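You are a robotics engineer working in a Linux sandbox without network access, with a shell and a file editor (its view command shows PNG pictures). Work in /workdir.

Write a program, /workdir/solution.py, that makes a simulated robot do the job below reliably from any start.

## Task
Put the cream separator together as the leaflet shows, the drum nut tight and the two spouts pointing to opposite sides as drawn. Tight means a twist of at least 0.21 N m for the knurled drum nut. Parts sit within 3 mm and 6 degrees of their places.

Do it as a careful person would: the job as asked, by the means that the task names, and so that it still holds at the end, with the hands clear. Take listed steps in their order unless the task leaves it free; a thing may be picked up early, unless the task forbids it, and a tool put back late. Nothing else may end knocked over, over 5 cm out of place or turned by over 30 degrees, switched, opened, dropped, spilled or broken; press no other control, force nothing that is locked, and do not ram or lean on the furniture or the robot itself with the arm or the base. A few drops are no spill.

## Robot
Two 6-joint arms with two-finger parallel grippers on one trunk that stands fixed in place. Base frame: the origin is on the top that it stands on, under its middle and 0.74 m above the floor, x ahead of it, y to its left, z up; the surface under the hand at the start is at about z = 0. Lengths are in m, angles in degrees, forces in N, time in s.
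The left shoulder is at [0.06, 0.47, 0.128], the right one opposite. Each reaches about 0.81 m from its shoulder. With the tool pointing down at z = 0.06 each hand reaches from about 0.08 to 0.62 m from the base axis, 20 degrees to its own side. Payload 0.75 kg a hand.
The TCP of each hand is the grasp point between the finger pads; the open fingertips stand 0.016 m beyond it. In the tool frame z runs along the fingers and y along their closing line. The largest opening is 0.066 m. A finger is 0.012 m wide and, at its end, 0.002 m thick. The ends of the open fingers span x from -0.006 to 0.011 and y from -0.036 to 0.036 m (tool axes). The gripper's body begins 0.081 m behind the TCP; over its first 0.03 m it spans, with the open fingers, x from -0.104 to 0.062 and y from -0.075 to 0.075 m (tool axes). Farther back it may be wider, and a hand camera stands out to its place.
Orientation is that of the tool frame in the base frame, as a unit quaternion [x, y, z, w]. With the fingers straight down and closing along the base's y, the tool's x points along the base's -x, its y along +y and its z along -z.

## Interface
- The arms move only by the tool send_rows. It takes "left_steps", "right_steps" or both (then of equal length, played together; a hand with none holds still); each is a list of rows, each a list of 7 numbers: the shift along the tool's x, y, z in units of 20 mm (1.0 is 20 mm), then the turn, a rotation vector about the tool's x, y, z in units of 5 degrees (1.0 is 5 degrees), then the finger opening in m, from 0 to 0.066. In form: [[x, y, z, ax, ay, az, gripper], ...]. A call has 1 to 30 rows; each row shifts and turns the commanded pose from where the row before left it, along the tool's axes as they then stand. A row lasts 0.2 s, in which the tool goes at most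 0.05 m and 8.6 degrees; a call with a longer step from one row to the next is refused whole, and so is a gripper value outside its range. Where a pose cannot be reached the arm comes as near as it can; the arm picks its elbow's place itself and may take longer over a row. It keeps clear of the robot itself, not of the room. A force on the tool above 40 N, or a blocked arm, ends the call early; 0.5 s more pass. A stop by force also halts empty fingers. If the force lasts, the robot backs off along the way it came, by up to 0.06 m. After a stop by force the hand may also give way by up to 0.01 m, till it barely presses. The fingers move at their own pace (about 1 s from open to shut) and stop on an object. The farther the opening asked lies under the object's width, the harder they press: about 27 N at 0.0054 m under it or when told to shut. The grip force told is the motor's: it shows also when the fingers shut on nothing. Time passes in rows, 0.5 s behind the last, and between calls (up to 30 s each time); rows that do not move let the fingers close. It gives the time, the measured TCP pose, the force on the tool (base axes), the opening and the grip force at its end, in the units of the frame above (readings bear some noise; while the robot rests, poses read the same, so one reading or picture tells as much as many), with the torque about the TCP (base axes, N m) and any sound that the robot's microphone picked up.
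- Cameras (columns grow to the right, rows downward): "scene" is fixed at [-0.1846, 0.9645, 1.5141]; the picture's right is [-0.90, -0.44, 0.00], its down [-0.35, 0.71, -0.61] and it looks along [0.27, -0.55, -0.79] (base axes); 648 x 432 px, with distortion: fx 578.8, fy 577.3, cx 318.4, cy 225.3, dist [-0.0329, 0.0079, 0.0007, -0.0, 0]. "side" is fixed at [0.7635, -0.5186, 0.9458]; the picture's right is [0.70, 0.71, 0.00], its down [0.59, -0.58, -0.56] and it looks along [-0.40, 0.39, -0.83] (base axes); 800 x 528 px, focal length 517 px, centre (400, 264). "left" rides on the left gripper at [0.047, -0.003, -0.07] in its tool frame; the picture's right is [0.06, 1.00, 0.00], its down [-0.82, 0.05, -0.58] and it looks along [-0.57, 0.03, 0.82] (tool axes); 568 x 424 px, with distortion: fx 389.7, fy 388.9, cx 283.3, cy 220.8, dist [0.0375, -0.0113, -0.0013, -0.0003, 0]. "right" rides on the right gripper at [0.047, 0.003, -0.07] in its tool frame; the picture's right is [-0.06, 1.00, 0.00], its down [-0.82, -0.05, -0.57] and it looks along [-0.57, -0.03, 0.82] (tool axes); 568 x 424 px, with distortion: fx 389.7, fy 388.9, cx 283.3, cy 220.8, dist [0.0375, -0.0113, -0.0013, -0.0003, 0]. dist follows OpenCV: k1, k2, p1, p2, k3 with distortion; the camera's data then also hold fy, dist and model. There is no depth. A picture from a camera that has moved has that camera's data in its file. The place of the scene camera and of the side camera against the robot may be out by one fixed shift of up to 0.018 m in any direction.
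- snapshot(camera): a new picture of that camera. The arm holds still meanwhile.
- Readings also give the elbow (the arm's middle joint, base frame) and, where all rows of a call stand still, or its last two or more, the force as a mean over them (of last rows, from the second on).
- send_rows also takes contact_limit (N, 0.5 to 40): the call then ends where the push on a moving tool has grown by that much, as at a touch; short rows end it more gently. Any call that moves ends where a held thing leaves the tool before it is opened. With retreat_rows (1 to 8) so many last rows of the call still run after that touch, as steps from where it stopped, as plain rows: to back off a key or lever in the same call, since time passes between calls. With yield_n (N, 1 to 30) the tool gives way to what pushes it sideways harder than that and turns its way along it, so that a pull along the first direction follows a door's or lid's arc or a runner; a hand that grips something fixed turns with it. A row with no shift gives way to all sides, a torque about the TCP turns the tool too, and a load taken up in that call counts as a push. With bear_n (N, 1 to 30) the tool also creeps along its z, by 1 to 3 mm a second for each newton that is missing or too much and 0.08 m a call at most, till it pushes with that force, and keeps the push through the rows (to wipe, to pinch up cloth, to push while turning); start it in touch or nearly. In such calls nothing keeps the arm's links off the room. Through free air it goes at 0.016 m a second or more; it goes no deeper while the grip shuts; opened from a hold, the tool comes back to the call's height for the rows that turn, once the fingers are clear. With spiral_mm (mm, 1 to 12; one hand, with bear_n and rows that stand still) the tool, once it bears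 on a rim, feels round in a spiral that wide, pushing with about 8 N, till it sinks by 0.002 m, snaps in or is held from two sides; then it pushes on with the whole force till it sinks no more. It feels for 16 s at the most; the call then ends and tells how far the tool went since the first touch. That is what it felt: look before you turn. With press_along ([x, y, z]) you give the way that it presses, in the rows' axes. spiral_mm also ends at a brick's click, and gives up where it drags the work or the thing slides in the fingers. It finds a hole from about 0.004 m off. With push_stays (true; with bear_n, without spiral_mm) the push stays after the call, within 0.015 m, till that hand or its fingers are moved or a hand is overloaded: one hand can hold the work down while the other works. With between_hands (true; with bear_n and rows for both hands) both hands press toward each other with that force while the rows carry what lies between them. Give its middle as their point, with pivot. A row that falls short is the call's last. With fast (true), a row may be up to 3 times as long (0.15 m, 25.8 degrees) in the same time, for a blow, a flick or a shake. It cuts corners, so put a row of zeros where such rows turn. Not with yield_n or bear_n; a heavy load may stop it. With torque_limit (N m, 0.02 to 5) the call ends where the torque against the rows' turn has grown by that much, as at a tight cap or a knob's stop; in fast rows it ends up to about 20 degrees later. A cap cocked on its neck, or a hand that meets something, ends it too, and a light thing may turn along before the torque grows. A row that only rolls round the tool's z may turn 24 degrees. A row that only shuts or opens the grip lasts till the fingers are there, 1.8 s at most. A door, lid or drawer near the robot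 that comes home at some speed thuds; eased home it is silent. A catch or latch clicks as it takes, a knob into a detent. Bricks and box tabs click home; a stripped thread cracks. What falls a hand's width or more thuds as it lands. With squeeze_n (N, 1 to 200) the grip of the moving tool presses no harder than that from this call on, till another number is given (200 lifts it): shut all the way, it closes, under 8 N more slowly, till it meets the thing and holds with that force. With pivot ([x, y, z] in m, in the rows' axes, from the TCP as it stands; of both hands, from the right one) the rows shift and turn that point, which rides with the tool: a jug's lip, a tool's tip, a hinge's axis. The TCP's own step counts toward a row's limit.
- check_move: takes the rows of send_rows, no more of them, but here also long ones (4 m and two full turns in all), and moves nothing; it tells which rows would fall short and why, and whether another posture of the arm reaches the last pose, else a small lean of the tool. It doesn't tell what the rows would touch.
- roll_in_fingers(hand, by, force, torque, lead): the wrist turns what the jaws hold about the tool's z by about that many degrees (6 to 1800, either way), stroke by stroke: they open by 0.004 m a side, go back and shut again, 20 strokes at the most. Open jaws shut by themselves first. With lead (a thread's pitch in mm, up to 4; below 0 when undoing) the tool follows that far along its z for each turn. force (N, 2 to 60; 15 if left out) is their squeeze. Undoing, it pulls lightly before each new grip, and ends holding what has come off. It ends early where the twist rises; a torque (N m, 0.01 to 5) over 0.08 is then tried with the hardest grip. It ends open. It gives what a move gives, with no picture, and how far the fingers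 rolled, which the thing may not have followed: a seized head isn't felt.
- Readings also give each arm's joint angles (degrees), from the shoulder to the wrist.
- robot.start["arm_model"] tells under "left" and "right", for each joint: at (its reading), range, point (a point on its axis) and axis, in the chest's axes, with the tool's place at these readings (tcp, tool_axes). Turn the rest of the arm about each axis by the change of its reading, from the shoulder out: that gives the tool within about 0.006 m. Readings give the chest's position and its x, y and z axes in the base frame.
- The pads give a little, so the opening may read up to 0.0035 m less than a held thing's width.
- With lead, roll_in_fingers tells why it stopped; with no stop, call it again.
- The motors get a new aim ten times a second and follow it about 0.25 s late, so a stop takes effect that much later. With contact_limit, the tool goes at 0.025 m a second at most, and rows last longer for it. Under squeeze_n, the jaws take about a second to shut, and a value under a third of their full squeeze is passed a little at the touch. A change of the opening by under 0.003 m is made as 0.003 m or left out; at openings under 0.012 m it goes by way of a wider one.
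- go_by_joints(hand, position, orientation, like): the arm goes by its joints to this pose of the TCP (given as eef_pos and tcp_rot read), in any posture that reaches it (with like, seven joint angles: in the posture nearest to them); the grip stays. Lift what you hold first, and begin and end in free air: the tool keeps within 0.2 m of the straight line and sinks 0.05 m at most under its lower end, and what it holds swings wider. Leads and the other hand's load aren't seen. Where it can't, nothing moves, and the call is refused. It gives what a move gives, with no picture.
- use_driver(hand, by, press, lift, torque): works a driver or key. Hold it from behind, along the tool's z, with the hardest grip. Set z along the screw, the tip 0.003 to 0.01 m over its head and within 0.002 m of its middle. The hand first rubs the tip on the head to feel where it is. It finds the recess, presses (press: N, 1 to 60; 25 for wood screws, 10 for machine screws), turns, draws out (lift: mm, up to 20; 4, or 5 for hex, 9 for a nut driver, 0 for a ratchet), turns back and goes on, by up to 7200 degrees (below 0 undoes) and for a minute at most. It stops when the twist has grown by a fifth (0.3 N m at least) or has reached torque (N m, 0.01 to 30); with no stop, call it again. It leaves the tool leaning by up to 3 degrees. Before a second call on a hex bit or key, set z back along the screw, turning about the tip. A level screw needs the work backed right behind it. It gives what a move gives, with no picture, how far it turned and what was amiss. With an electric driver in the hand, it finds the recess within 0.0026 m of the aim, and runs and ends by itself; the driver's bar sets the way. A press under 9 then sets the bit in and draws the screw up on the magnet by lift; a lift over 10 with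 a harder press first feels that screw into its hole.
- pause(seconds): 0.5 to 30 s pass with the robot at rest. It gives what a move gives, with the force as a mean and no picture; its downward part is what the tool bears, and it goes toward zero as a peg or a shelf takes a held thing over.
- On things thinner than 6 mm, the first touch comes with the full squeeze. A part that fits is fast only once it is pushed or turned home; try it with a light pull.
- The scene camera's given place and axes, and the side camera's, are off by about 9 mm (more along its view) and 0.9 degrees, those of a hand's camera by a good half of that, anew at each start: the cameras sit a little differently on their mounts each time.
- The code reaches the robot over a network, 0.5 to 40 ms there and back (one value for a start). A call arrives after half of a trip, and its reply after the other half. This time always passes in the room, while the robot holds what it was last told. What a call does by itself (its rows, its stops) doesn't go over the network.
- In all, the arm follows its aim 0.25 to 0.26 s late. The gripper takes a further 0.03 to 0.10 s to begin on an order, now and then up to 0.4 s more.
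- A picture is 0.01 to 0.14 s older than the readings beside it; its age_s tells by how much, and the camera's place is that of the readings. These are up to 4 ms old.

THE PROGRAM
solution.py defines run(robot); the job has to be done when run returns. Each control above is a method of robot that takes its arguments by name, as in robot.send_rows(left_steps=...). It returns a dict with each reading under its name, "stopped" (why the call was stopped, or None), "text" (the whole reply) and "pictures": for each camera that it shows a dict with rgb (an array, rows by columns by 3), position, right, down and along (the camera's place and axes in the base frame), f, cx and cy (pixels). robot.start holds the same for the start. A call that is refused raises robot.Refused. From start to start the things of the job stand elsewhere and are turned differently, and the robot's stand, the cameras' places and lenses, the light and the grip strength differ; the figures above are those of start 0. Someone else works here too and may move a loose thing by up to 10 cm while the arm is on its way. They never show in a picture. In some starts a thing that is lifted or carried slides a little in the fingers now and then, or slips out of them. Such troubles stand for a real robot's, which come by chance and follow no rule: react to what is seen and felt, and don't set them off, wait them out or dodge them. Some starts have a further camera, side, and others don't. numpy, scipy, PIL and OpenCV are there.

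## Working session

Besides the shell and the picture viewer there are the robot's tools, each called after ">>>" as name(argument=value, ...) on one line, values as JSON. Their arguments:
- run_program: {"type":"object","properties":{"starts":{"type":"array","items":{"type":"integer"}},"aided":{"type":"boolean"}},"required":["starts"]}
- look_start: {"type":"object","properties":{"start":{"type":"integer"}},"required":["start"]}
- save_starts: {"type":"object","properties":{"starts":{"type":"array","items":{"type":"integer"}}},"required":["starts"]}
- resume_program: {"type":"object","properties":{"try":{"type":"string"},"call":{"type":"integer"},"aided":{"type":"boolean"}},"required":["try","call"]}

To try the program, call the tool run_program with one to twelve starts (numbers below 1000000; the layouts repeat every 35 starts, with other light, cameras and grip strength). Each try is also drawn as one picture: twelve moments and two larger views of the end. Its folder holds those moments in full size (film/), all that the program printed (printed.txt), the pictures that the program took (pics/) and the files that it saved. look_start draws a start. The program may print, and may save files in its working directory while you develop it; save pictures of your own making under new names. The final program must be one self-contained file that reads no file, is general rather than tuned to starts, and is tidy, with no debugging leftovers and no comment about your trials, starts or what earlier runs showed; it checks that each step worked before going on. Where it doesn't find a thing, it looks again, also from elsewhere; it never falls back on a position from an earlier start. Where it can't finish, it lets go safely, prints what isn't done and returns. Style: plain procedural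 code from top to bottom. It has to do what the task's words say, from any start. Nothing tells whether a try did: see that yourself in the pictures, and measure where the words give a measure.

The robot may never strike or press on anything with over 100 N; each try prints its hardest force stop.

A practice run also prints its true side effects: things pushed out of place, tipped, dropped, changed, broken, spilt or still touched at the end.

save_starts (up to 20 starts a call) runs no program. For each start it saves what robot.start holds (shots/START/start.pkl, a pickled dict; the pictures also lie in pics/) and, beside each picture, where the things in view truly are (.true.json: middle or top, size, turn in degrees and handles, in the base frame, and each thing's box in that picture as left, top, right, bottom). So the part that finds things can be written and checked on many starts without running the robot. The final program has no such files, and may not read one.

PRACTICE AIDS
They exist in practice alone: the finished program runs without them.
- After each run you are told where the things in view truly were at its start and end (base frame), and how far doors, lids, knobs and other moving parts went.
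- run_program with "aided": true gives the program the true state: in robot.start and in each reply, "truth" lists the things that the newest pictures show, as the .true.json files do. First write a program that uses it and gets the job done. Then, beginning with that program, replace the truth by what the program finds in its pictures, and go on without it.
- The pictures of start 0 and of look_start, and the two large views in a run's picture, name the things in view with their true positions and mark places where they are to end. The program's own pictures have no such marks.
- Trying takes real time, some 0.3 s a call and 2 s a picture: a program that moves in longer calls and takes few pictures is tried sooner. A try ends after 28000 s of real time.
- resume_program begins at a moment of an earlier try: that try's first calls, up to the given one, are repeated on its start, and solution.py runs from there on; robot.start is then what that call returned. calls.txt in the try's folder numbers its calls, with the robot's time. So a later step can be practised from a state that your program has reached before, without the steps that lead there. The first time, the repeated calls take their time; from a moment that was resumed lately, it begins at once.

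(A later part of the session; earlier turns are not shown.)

View /workdir/dev/v/n98.png

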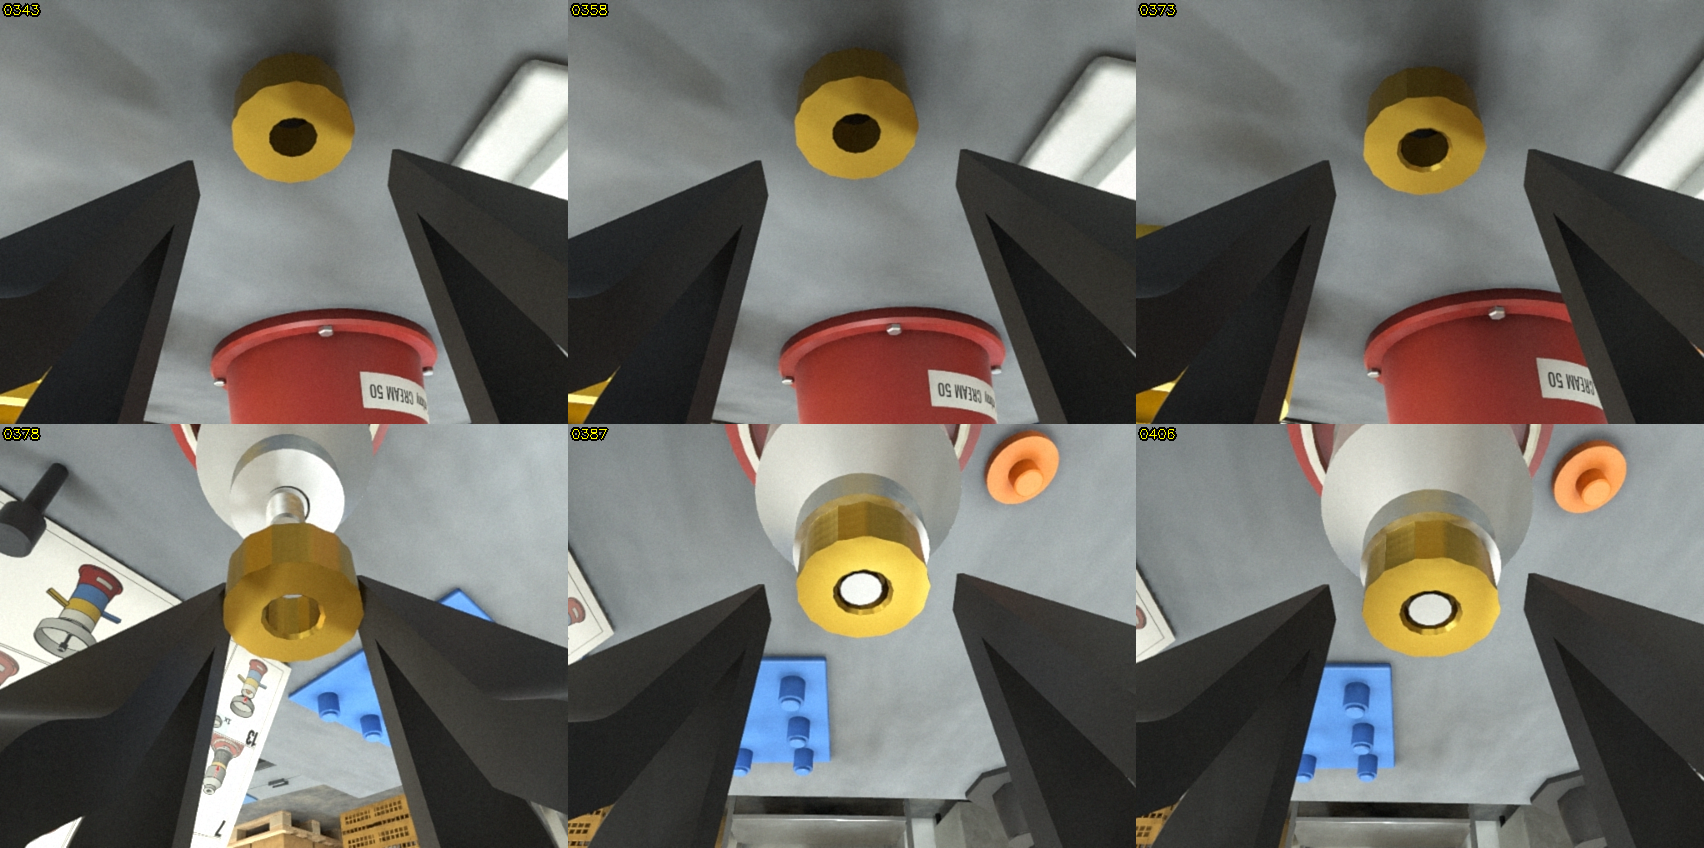

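```bash
cd /workdir; for r in runs/027_*; do echo == $r; grep "SEAT \(skim\|cream\|chamber\|float\|bowl\|tap\)" $r/notes.txt | cut -c1-140; done
```

```text
== runs/027_start101
567 1012 SEAT skim spout 0.88 65 [-0.49 -0.   65.73] lean [-0.09 -0.14] mate [0. 0.]
592 1054 SEAT cream spout 0.86 125 [ -0.1    2.1  125.82] lean [-0.17 -0.2 ] mate [-0.42  0.01]
622 1111 SEAT chamber 0.91 171 [  0.84   1.43 170.52] lean [0.14 0.12] mate [-0.    1.89]
642 1150 SEAT float 0.91 183 [  1.39   1.83 182.79] lean [-0.01  0.07] mate [1.1 1.4]
667 1196 SEAT bowl 0.85 203 [  1.53   1.42 202.96] lean [-0.   -0.01] mate [1.18 1.4 ]
690 1242 SEAT tap 0.91 213 [  1.69   0.93 213.01] lean [ 0.12 -0.13] mate [0.63 0.02]
== runs/027_start104
549 978 SEAT skim spout 0.83 65 [-1.18  0.54 65.78] lean [-0.03  0.05] mate [0. 0.]
577 1032 SEAT cream spout 0.83 125 [ -1.77   0.14 125.82] lean [ 0.12 -0.28] mate [-1.15  0.53]
605 1084 SEAT chamber 0.92 171 [ -1.88   0.38 171.52] lean [0.05 0.07] mate [-1.64  0.05]
631 1136 SEAT float 0.83 183 [ -2.44   2.13 183.53] lean [-0.05  0.46] mate [-2.04  0.67]
659 1192 SEAT bowl 0.94 203 [ -2.54   0.46 203.  ] lean [-0.03 -0.03] mate [-2.    0.71]
683 1240 SEAT tap 0.91 213 [ -3.2   -0.19 212.95] lean [ 0.48 -0.37] mate [-3.55 -0.64]
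== runs/027_start107
629 1131 SEAT skim spout 0.86 65 [ 0.81  0.49 65.34] lean [-0.09  0.01] mate [0. 0.]
660 1191 SEAT cream spout 0.87 125 [  0.88   0.63 125.5 ] lean [-0.08 -0.12] mate [0.78 0.44]
682 1232 SEAT chamber 0.69 171 [  1.07  -0.21 170.5 ] lean [0.12 0.16] mate [0.86 0.63]
707 1279 SEAT float 0.9 183 [  2.33  -0.8  182.6 ] lean [-0.06 -0.03] mate [ 1.61 -0.2 ]
733 1337 SEAT bowl 0.82 203 [  0.2    0.26 202.93] lean [0.1 0.1] mate [ 1.63 -0.16]
769 1413 SEAT tap 0.9 213 [  1.22   0.08 213.37] lean [-0.04 -0.03] mate [ 0.9 -0.5]
== runs/027_start115
523 910 SEAT skim spout 0.85 65 [ 0.86  0.16 65.54] lean [ 0.08 -0.1 ] mate [0. 0.]
546 950 SEAT cream spout 0.86 125 [  1.     1.04 125.84] lean [-0.13 -0.11] mate [0.84 0.1 ]
567 990 SEAT chamber 0.89 171 [  0.89   1.04 171.36] lean [ 0.15 -0.05] mate [0.97 0.99]
586 1026 SEAT float 0.82 183 [  1.05   0.94 183.4 ] lean [-0.29 -0.3 ] mate [0.99 1.1 ]
630 1102 SEAT bowl 0.86 203 [  0.96   0.62 203.13] lean [0.03 0.11] mate [0.9  1.21]
651 1140 SEAT tap 0.86 213 [  1.29   1.42 213.13] lean [-0.24 -0.22] mate [1.07 0.8 ]
== runs/027_start84
595 1046 SEAT skim spout 0.81 65 [-0.58  0.82 65.28] lean [-0.04 -0.13] mate [0. 0.]
621 1091 SEAT cream spout 0.89 125 [ -0.45   1.11 125.75] lean [-0.14 -0.17] mate [-0.64  0.79]
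643 1131 SEAT chamber 0.93 171 [ -0.19   0.88 171.16] lean [ 0.08 -0.  ] mate [-0.51  1.08]
672 1186 SEAT float 0.93 183 [  2.31   0.43 182.88] lean [ 0.02 -0.06] mate [0.19 1.  ]
700 1241 SEAT bowl 0.86 203 [  0.65   1.29 202.99] lean [ 0.11 -0.05] mate [0.72 1.06]
723 1286 SEAT tap 0.82 213 [  0.49   1.48 213.35] lean [-0.5 -0.6] mate [0.26 1.01]
== runs/027_start85
589 1049 SEAT skim spout 0.78 65 [ 0.33 -0.13 65.73] lean [ 0.01 -0.19] mate [0. 0.]
612 1088 SEAT cream spout 0.88 125 [ -0.34   0.25 125.75] lean [-0.11 -0.02] mate [ 0.24 -0.01]
635 1130 SEAT chamber 0.91 171 [  0.35   0.93 171.38] lean [0.19 0.16] mate [0.07 0.28]
662 1185 SEAT float 0.91 183 [ -0.16   1.4  183.37] lean [-0.05  0.05] mate [1.   1.04]
684 1229 SEAT bowl 0.9 203 [  1.65   0.35 203.15] lean [0.02 0.06] mate [1.18 1.12]
711 1277 SEAT tap 0.87 213 [  1.35   0.16 213.28] lean [0.17 0.02] mate [ 0.94 -0.2 ]
== runs/027_start86
523 953 SEAT skim spout 0.79 65 [-1.03 -0.03 65.72] lean [-0.15  0.03] mate [0. 0.]
545 990 SEAT cream spout 0.87 125 [ -1.54   0.3  125.64] lean [-0.18 -0.13] mate [-1.09 -0.09]
567 1031 SEAT chamber 0.91 171 [ -1.76   0.41 171.16] lean [ 0.16 -0.03] mate [-1.58  0.22]
605 1102 SEAT float 0.82 183 [ -2.08   0.57 183.58] lean [-0.2  -0.25] mate [-1.73  0.37]
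626 1142 SEAT bowl 0.91 203 [ -2.66  -0.07 203.03] lean [0.05 0.01] mate [-1.68  0.35]
650 1187 SEAT tap 0.89 213 [ -2.83  -0.12 213.26] lean [-0.29 -0.32] mate [-2.88 -0.14]
== runs/027_start87
591 1056 SEAT skim spout 0.87 65 [ 0.85  1.01 65.55] lean [-0.14 -0.05] mate [0. 0.]
615 1100 SEAT cream spout 0.92 125 [  1.23   2.26 125.92] lean [-0.15 -0.12] mate [0.87 0.97]
642 1152 SEAT chamber 0.76 171 [  1.13   3.22 171.47] lean [ 0.04 -0.02] mate [1.31 2.38]
668 1203 SEAT float 0.9 183 [  1.26   3.39 183.5 ] lean [-0.17 -0.1 ] mate [1.22 3.28]
692 1252 SEAT bowl 0.93 203 [  1.83   3.75 202.8 ] lean [0.02 0.06] mate [1.38 3.46]
718 1302 SEAT tap 0.79 213 [  2.72   3.02 212.22] lean [-0.34  0.02] mate [1.35 4.5 ]
== runs/027_start89
592 1046 SEAT skim spout 0.87 65 [ 0.32  0.76 65.61] lean [-0.2  -0.11] mate [0. 0.]
620 1095 SEAT cream spout 0.95 125 [  0.18   1.31 125.88] lean [-0.17 -0.14] mate [0.21 0.78]
643 1139 SEAT chamber 0.93 171 [  0.07   2.02 171.2 ] lean [ 0.09 -0.02] mate [0.18 1.34]
663 1174 SEAT float 0.93 183 [ -0.93   2.25 183.22] lean [-0.14 -0.1 ] mate [-0.05  2.02]
688 1220 SEAT bowl 0.9 203 [ -0.3    1.7  202.79] lean [0.12 0.  ] mate [-0.05  2.07]
785 1441 SEAT tap 0.85 213 [ -0.49   2.79 212.39] lean [-0.16  0.38] mate [-1.37  1.55]
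== runs/027_start94
529 915 SEAT skim spout 0.89 65 [ 0.49  0.67 65.81] lean [-0.09 -0.16] mate [0. 0.]
560 967 SEAT cream spout 0.95 125 [  0.5    1.36 125.97] lean [-0.22 -0.11] mate [0.47 0.84]
587 1017 SEAT chamber 0.96 171 [  0.37   2.45 171.54] lean [-0. -0.] mate [0.53 1.33]
608 1058 SEAT float 0.97 183 [  1.43   2.09 183.31] lean [-0.09  0.11] mate [0.44 2.24]
636 1113 SEAT bowl 0.89 203 [ -0.04   2.89 203.25] lean [ 0.01 -0.04] mate [0.53 2.36]
659 1163 SEAT tap 0.85 213 [ -0.08   3.17 213.5 ] lean [-0.84 -0.99] mate [-0.57  2.55]
== runs/027_start96
522 912 SEAT skim spout 0.88 65 [ 0.19  0.32 65.63] lean [ 0.06 -0.08] mate [0. 0.]
548 961 SEAT cream spout 0.86 125 [ -0.14   1.03 125.69] lean [ 0.02 -0.13] mate [0.13 0.3 ]
571 1004 SEAT chamber 0.92 171 [ -0.83   0.85 171.32] lean [-0.01  0.12] mate [-0.1   1.04]
588 1035 SEAT float 0.94 183 [ -1.37   1.1  183.11] lean [-0.07 -0.02] mate [-0.88  0.97]
610 1077 SEAT bowl 0.93 203 [ -1.44  -0.24 202.64] lean [0.02 0.15] mate [-0.83  0.98]
635 1130 SEAT tap 0.9 213 [ -1.85   1.15 212.49] lean [-0.14  0.29] mate [-2.2   1.98]
== runs/027_start98
```

```bash
cd /workdir; cat src/60_finding.py
```

```text
# ---------------------------------------------------------------------------------------------
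# Finding things

TABLE = np.array([[-40.0, -680.0], [760.0, 600.0]])           # where a thing can be reached at all
MIDDLE = np.array([370.0, -30.0, 0.0])                        # where both hands reach well
LOOSE_FIT = spread(8.0, 4 * DEG)


def make_thing(name, pose, state="standing"):
    return Record(name=name, shape=SHAPES[name], pose=pose, state=state, hits=0.0, misses=0, turned=False, tried=[])


def convincing(view, form, fit, quality=0.55):
    return fit is not None and fit.quality > quality and colour_share(view, form, fit) > 0.55


def all_round(fit):
    """Whether edges of all directions bear a fit out, and not only one or two long lines."""
    groups = (np.arctan2(*fit.normals.T) % np.pi * 3.99 / np.pi).astype(int)
    return ((np.bincount(groups, fit.matched, 4) + 1) / (np.bincount(groups, minlength=4) + 2)).min() > 0.3


def merit(fit):
    """Ranks fits that differ in how much of a shape they cover."""
    return fit.quality * np.sqrt(fit.share) * len(fit.pixels) ** 0.15


def upright(pose, form):
    return frame([pose[0, 3], pose[1, 3], form.rest])


def locate(view, form, pose, reach, others=()):
    """Fits a shape that is within reach of this pose. A fit from the pose itself is preferred."""
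    widths = (2.5, 2, 1.5, 1.5, 1, 1)
    direct = fit_pose(view, form, pose, others, LOOSE_FIT, widths)
    if direct and direct.quality > 0.85:
        return direct
    tilts = grid(*[span(min(reach / 6, 6), 3) * DEG] * 2, [0])
    while True:
        shifts = sight_shifts(view, pose, reach, reach)
        pose = ranked_poses(view, form, [moved(pose, spin=tilt) for tilt in tilts], shifts, others)[0]
        if reach < 12:
            break
        reach /= 3
    found = fit_pose(view, form, pose, others, LOOSE_FIT, widths)
    return found if not direct or (found and found.quality > direct.quality + 0.03) else direct


def best_fit(view, form, fit, poses, shifts, others=()):
    """The best of a given fit and of those that begin at these poses and shifts."""
    rivals = [fit_pose(view, form, pose, others, LOOSE_FIT, (4, 4, 3, 2, 1.5, 1.5, 1, 1))
              for pose in ranked_poses(view, form, poses, shifts, others)[:8]]
    return max(filter(None, [fit, *rivals]), default=None,
               key=lambda rival: (rival.quality - (0.27 if rival is fit else 0.3)) * len(rival.pixels))


def red_place(view):
    """Where a view shows a large red patch in the middle of the table, if it does."""
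    red = cv2.morphologyEx((colour_maps(view)["red"] & (view.covered == 0)).astype(np.uint8),
                           cv2.MORPH_CLOSE, np.ones((15, 15)))
    _, _, stats, centres = cv2.connectedComponentsWithStats(red)
    places = pixels_on_level(view, centres[1:], SHAPES["base"].height / 2)
    areas = stats[1:, 4] * (length(places - view.pose[:3, 3]) / view.focal[0]) ** 2
    areas[length(places - MIDDLE) > 230] = 0
    return places[areas.argmax()] * [1, 1, 0] if areas.max(initial=0) > 2500 else None


def sight_base(view, place):
    """Fits the base near this place in a view, which need not be calibrated yet."""
    fit = locate(view, SHAPES["base"], frame(place), 40)
    return fit if convincing(view, SHAPES["base"], fit) and fit.share > 0.7 else None


def sight_known(w, view, target=None):
    """Measures the things that the view should show, and counts for each whether it does."""
    for thing in present(w):
        if (thing.state in ("held", "loose") or length(thing.pose[:3, 3] - view.pose[:3, 3]) > 560
                or sighting_of(view, thing)):
            continue
        others = present(w, thing)
        share = visible_edges(view, thing.shape, thing.pose, others)[2]
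        if share < (0.1 if thing is target else 0.25 if thing.state == "seated" else 0.45):
            continue
        reach = doubt(w, view, thing)
        fit = locate(view, thing.shape, thing.pose, reach, others)
        if (convincing(view, thing.shape, fit, 0.45 if thing is target else 0.55)
                and length((fit.pose - thing.pose)[:2, 3]) < 4 + 2 * reach):
            add_sighting(view, thing, fit)
            thing.hits, thing.misses = thing.hits + fit.quality * fit.share, 0
        elif share > 0.8:
            thing.misses += 1


def sighting_of(view, thing):
    return next((sighting for sighting in view.sightings if sighting.thing is thing), None)


def candidates(view, form, free, stances):
    """The poses at which a shape lies best on the view's edges, the best first. Each is one of
    these stances, shifted over the table."""
    middles, eye, found = [carry(stance, Z * form.height / 2) for stance in stances], view.pose[:3, 3], []
    level, wanted = np.mean(middles, 0)[2], free & (direction_maps(view).max(0) > 70)
    for pixel in grid(np.arange(36, view.size[0] + 26, 71), np.arange(36, view.size[1] + 26, 71)):
        centre = pixels_on_level(view, pixel[None], level)[0]
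        far = length(centre - eye)
        margin = 36 + form.radius * view.focal[0] / far * 0.7
        (left, top), (right, bottom) = np.maximum(pixel - margin, 0).astype(int), (pixel + margin).astype(int)
        if far > 600 or wanted[top:bottom, left:right].sum() < 25:
            continue
        shifts = pixels_on_level(view, pixel + grid(span(36, 2), span(36, 2)), level) - centre
        for stance, middle in zip(stances, middles):
            pose = moved(stance, (centre - middle) * [1, 1, 0])
            points, tangents = outline(form, local(pose, eye), 5 * far / view.focal[0])
            if len(points) < 10:
                continue
            pick = np.linspace(0, len(points) - 1, 70).astype(int)
            points, tangents = carry(pose, points[pick]), tangents[pick] @ pose[:3, :3].T
            normals = unit(project(view, points + 0.1 * tangents) - project(view, points))[:, ::-1] * [1, -1]
            scores = edge_scores(view, points, normals, shifts, 4)
            for _ in range(2):
                best = scores.argmax()
                found.append((scores[best], moved(pose, shifts[best])))
                scores[length(shifts - shifts[best]) < form.radius] = 0
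    return [pose for score, pose in sorted(found, key=lambda entry: -entry[0])
            if score > 0.15 and (pose[:2, 3] > TABLE[0]).all() and (pose[:2, 3] < TABLE[1]).all()]


def apart(form, poses, count, each=1):
    """The first so many of these poses, with no more than some of them, all leaning differently,
    at any one place."""
    kept, places, axes = [], np.zeros((0, 3)), np.zeros((0, 3))
    for pose in poses:
        place = carry(pose, Z * form.height / 2)
        there = length(places - place) < form.radius
        if there.sum() < each and (axes[there] @ pose[:3, 2] < np.cos(12 * DEG)).all():
            kept, places, axes = kept + [pose], np.vstack([places, place]), np.vstack([axes, pose[:3, 2]])
        if len(kept) == count:
            break
    return kept


def unexplained(view, colour):
    """Which pixels have this colour and show neither a finger nor a thing that the view measured."""
    free = (view.covered == 0).astype(np.uint8)
    for sighting in view.sightings:
        points = visible_edges(view, sighting.thing.shape, sighting.thing.pose)[0]
        if len(points) and colour in ("white", "black", sighting.thing.shape.colour):
            hull = cv2.convexHull(project(view, points).astype(np.int32))
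            cv2.polylines(cv2.fillConvexPoly(free, hull, 0), [hull], True, 0, 9)
    return (free > 0) & colour_maps(view)[colour]


def overlap(first, second):
    """Whether two things claim the same place. The tap may stand on its holder."""
    return (length((first.pose - second.pose)[:2, 3]) < 0.8 * (first.shape.radius + second.shape.radius)
            and {first.name, second.name} != {"tap", "holder"})


def sight_new(w, view, names):
    """Looks for things of these kinds in a calibrated view and adds them to the known ones."""
    known, found = present(w), []
    for name in names:
        form = SHAPES[name]
        poses = candidates(view, form, unexplained(view, form.colour), [frame(Z * form.rest)])
        for pose in apart(form, poses, 12 if name == "disc" else 3):
            thing = make_thing(name, pose)
            if any(overlap(thing, s.thing) and s.thing.hits > 1.5 for s in view.sightings):
                continue
            others = [other for other in known if not overlap(thing, other)]
            fit = locate(view, form, thing.pose, 5, others)
            if (convincing(view, form, fit, 0.6) and fit.share > 0.55 and lean_of(fit.pose) < 7 * DEG
                    and abs(fit.pose[2, 3] - form.rest) < 12):
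                thing.pose, thing.hits = upright(fit.pose, form), fit.quality * fit.share
                found.append((merit(fit), thing, fit))
    for _, thing, fit in sorted(found, key=lambda entry: -entry[0]):
        rivals = [other for other in present(w) if other.state != "held" and overlap(thing, other)]
        if all(other.misses and (other.hits < 1.5 or other.name == thing.name) for other in rivals):
            for other in rivals:
                other.state = "gone"
            w.things.append(thing)
            add_sighting(view, thing, fit)


def lowest(form, pose):
    """The height of a shape's lowest point."""
    return pose[2, 3] + (form.profile @ [-np.sin(lean_of(pose)), pose[2, 2]]).min()


def grounded(view, form, pose):
    """A fitted pose, brought nearer along the line of sight if it lies below the table."""
    sunk, ray = min(lowest(form, pose), 0), pose[:3, 3] - view.pose[:3, 3]
    return moved(pose, ray * sunk / (view.pose[2, 3] - sunk))


def foreign(w, view, name):
    """Which pixels have a part's colour, and show no channel or edge of a known thing, nor the
    leaflet above where the part can cover it. Edges that hardly fit a part of the same kind are
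    left, as another may lie on that."""
    known = np.zeros(view.covered.shape, np.uint8)
    for thing in present(w) + [w.leaflet]:
        fit = thing is not w.leaflet and fit_pose(view, thing.shape, thing.pose, present(w, thing))
        if fit and (thing.name != name or fit.quality > 0.72):
            known[tuple(np.clip(fit.pixels + 0.5, 0, view.size - 1).astype(int).T[::-1])] = 1
        if thing.shape.box is not None:
            points = carry(thing.pose, box_points(thing.shape.box))
            above = SHAPES[name].radius * 2 if thing is w.leaflet else 8
            points = points[(points[:, 2] > above) & (local(view.pose, points)[:, 2] > 10)]
            if len(points):
                cv2.fillConvexPoly(known, cv2.convexHull(project(view, points).astype(np.int32)), 1)
    tinted = colour_maps(view)[SHAPES[name].colour].astype(np.uint8)
    return (cv2.dilate(tinted, np.ones((7, 7))) > cv2.dilate(known, np.ones((5, 5)))) & (view.covered == 0)


def shrunk(view, free, scale):
    """A smaller copy of a view, in which only edges on the free pixels count."""
    size = (view.size * scale).astype(int)
    rgb, shown = (cv2.resize(image, size, interpolation=cv2.INTER_AREA) for image in (view.rgb, free.astype(np.uint8)))
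    return Record(rgb=rgb, covered=1 - shown, directions=None, pose=view.pose, size=size,
                  focal=view.focal * size / view.size, centre=(view.centre + 0.5) * size / view.size - 0.5,
                  lens=view.lens)


def stances_of(name, step):
    """The ways in which a part may lie on something, so many degrees apart. A tall part does not
    stay on its head, nor can a dish be taken so, and a ring looks the same from both sides."""
    form = SHAPES[name]
    never_on_head = form.height > 2.1 * form.radius or name in ("chamber", "bowl")
    most = 91 if name in ("seal", "nut") else 116 if never_on_head else 181
    poses = [frame(rotation=turn(lean * np.array([np.cos(way), np.sin(way), 0])))
             for lean in np.arange(0, most, step) * DEG
             for way in np.linspace(0, 2 * np.pi, int(360 / step * np.sin(lean)) + 1, endpoint=False)]
    return [raised(pose, 6 - lowest(form, pose)) for pose in poses]


def fallen_fits(w, view, name, near=None):
    """The fits of a part in any posture to what no known thing explains in a view, the best first.
    Near a given place the search is finer."""
    form, free, fits = SHAPES[name], foreign(w, view, name), []
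    size = np.hypot(form.radius, form.height / 2)
    if near is None:
        stances, scale = stances_of(name, 10), 0.07 * view.pose[2, 3] / size
    else:
        far, pixels = length(near - view.pose[:3, 3]), grid(*map(np.arange, view.size))
        free &= length(pixels - project(view, near)).reshape(view.size).T < (size + 25) * view.focal[0] / far
        stances, scale = stances_of(name, 7.5), 0.085 * far / size
    small = shrunk(view, free, min(scale, 1))
    poses = [pose for pose in candidates(small, form, small.covered == 0, stances)
             if gaps_to(w.leaflet, carry(pose, Z * form.height / 2)) > 0]
    for pose in apart(form, poses, 24, 6 if near is None else 16):
        middle = carry(pose, Z * form.height / 2)
        leans = [turned_about(pose, middle, pose[:3, :3] @ lean) for lean in grid(*[span(6, 3) * DEG] * 2, [0])]
        fit = best_fit(view, form, None, leans, sight_shifts(view, pose, 0.12 * size + 2, 20), present(w))
        fit = fit and locate(view, form, fit.pose, 4, present(w))
        if convincing(view, form, fit) and all_round(fit) and fit.share > 0.45 and -22 < lowest(form, fit.pose) < 50:
            fit.pose = grounded(view, form, fit.pose)
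            fits.append(fit)
    return sorted(fits, key=lambda fit: -merit(fit))


def mark_scores(w, views, name, poses):
    """How well a thing's marks lie on edges of these views at each of these poses."""
    edges = np.array(MARKS[name], float)
    counts = np.clip(length(edges[:, 1] - edges[:, 0]) / 6, 1, 14).astype(int)
    points = np.vstack([start + (end - start) * ((np.arange(count) + 0.5) / count)[:, None]
                        for (start, end), count in zip(edges, counts)])
    tangents = np.repeat(unit(edges[:, 1] - edges[:, 0]), counts, axis=0)
    poses = np.array(poses)
    points = np.einsum("pij,nj->pni", poses[:, :3, :3], points) + poses[:, None, :3, 3]
    tangents = np.einsum("pij,nj->pni", poses[:, :3, :3], tangents)
    total, count = np.zeros(len(poses)), np.zeros(len(poses))
    for view in views:
        pixels = project(view, points)
        shown = in_sight(view, pixels) & (local(view.pose, points)[..., 2] > 10)
        if len(poses) < 1000:
            shown[shown] = unhidden(points[shown], view.pose[:3, 3], present(w))
        along = project(view, points[shown] + 0.1 * tangents[shown]) - pixels[shown]
        layers = np.round(np.arctan2(-along[:, 0], along[:, 1]) * 12 / np.pi).astype(int) % 12
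        column, row = (pixels[shown] + 0.5).astype(int).T
        scores = np.zeros(shown.shape)
        scores[shown] = direction_maps(view)[layers, row, column] / 255
        if SHAPES[name].colour in ("blue", "yellow"):
            tinted = cv2.dilate(colour_maps(view)[SHAPES[name].colour].astype(np.uint8), np.ones((5, 5)))
            scores[shown] *= tinted[row, column]
        total, count = total + scores.sum(1), count + shown.sum(1)
    return total / (count + 0.7 * points.shape[1])


def find_yaw(w, thing, views):
    """Turns a thing about its axis to where its marks are seen. Tells whether they are, clearly."""
    yaws = span(45 if thing.name in ("base", "bottom") else 180, 1) * DEG
    scores = mark_scores(w, views, thing.name, [thing.pose @ frame(rotation=turn(yaw * Z)) for yaw in yaws])
    best = yaws[scores.argmax()]
    near = np.abs(wrap(yaws - best)) < 3.5 * DEG
    if scores.max() < max(0.1, 2 * np.median(scores)):
        return False
    yaw = best + np.average(wrap(yaws - best)[near], weights=scores[near] ** 3)
    thing.pose[:3, :3], thing.turned = thing.pose[:3, :3] @ turn(yaw * Z), True
    return True


def find_leaflet(w, views):
    """Finds the leaflet's stand from its foot and side edges."""
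    def best(places, count):
        poses = [frame([x, y, 0], turn(yaw * DEG * Z)) for x, y, yaw in places]
        return places[np.argsort(-mark_scores(w, views, "leaflet", poses))[:count]]

    views = [view for view in views if view.pose[0, 2] > 0]
    lines = best(grid(np.arange(480, 760, 2), [0], span(24, 1)), 12)
    places = np.vstack([line + grid([0], span(200, 2), [0]) @ turn(line[2] * DEG * Z).T for line in lines])
    x, y, yaw = best(places, 1)[0]
    return make_thing("leaflet", frame([x, y, 0], turn(yaw * DEG * Z) @ LEAFLET_LEAN))
```

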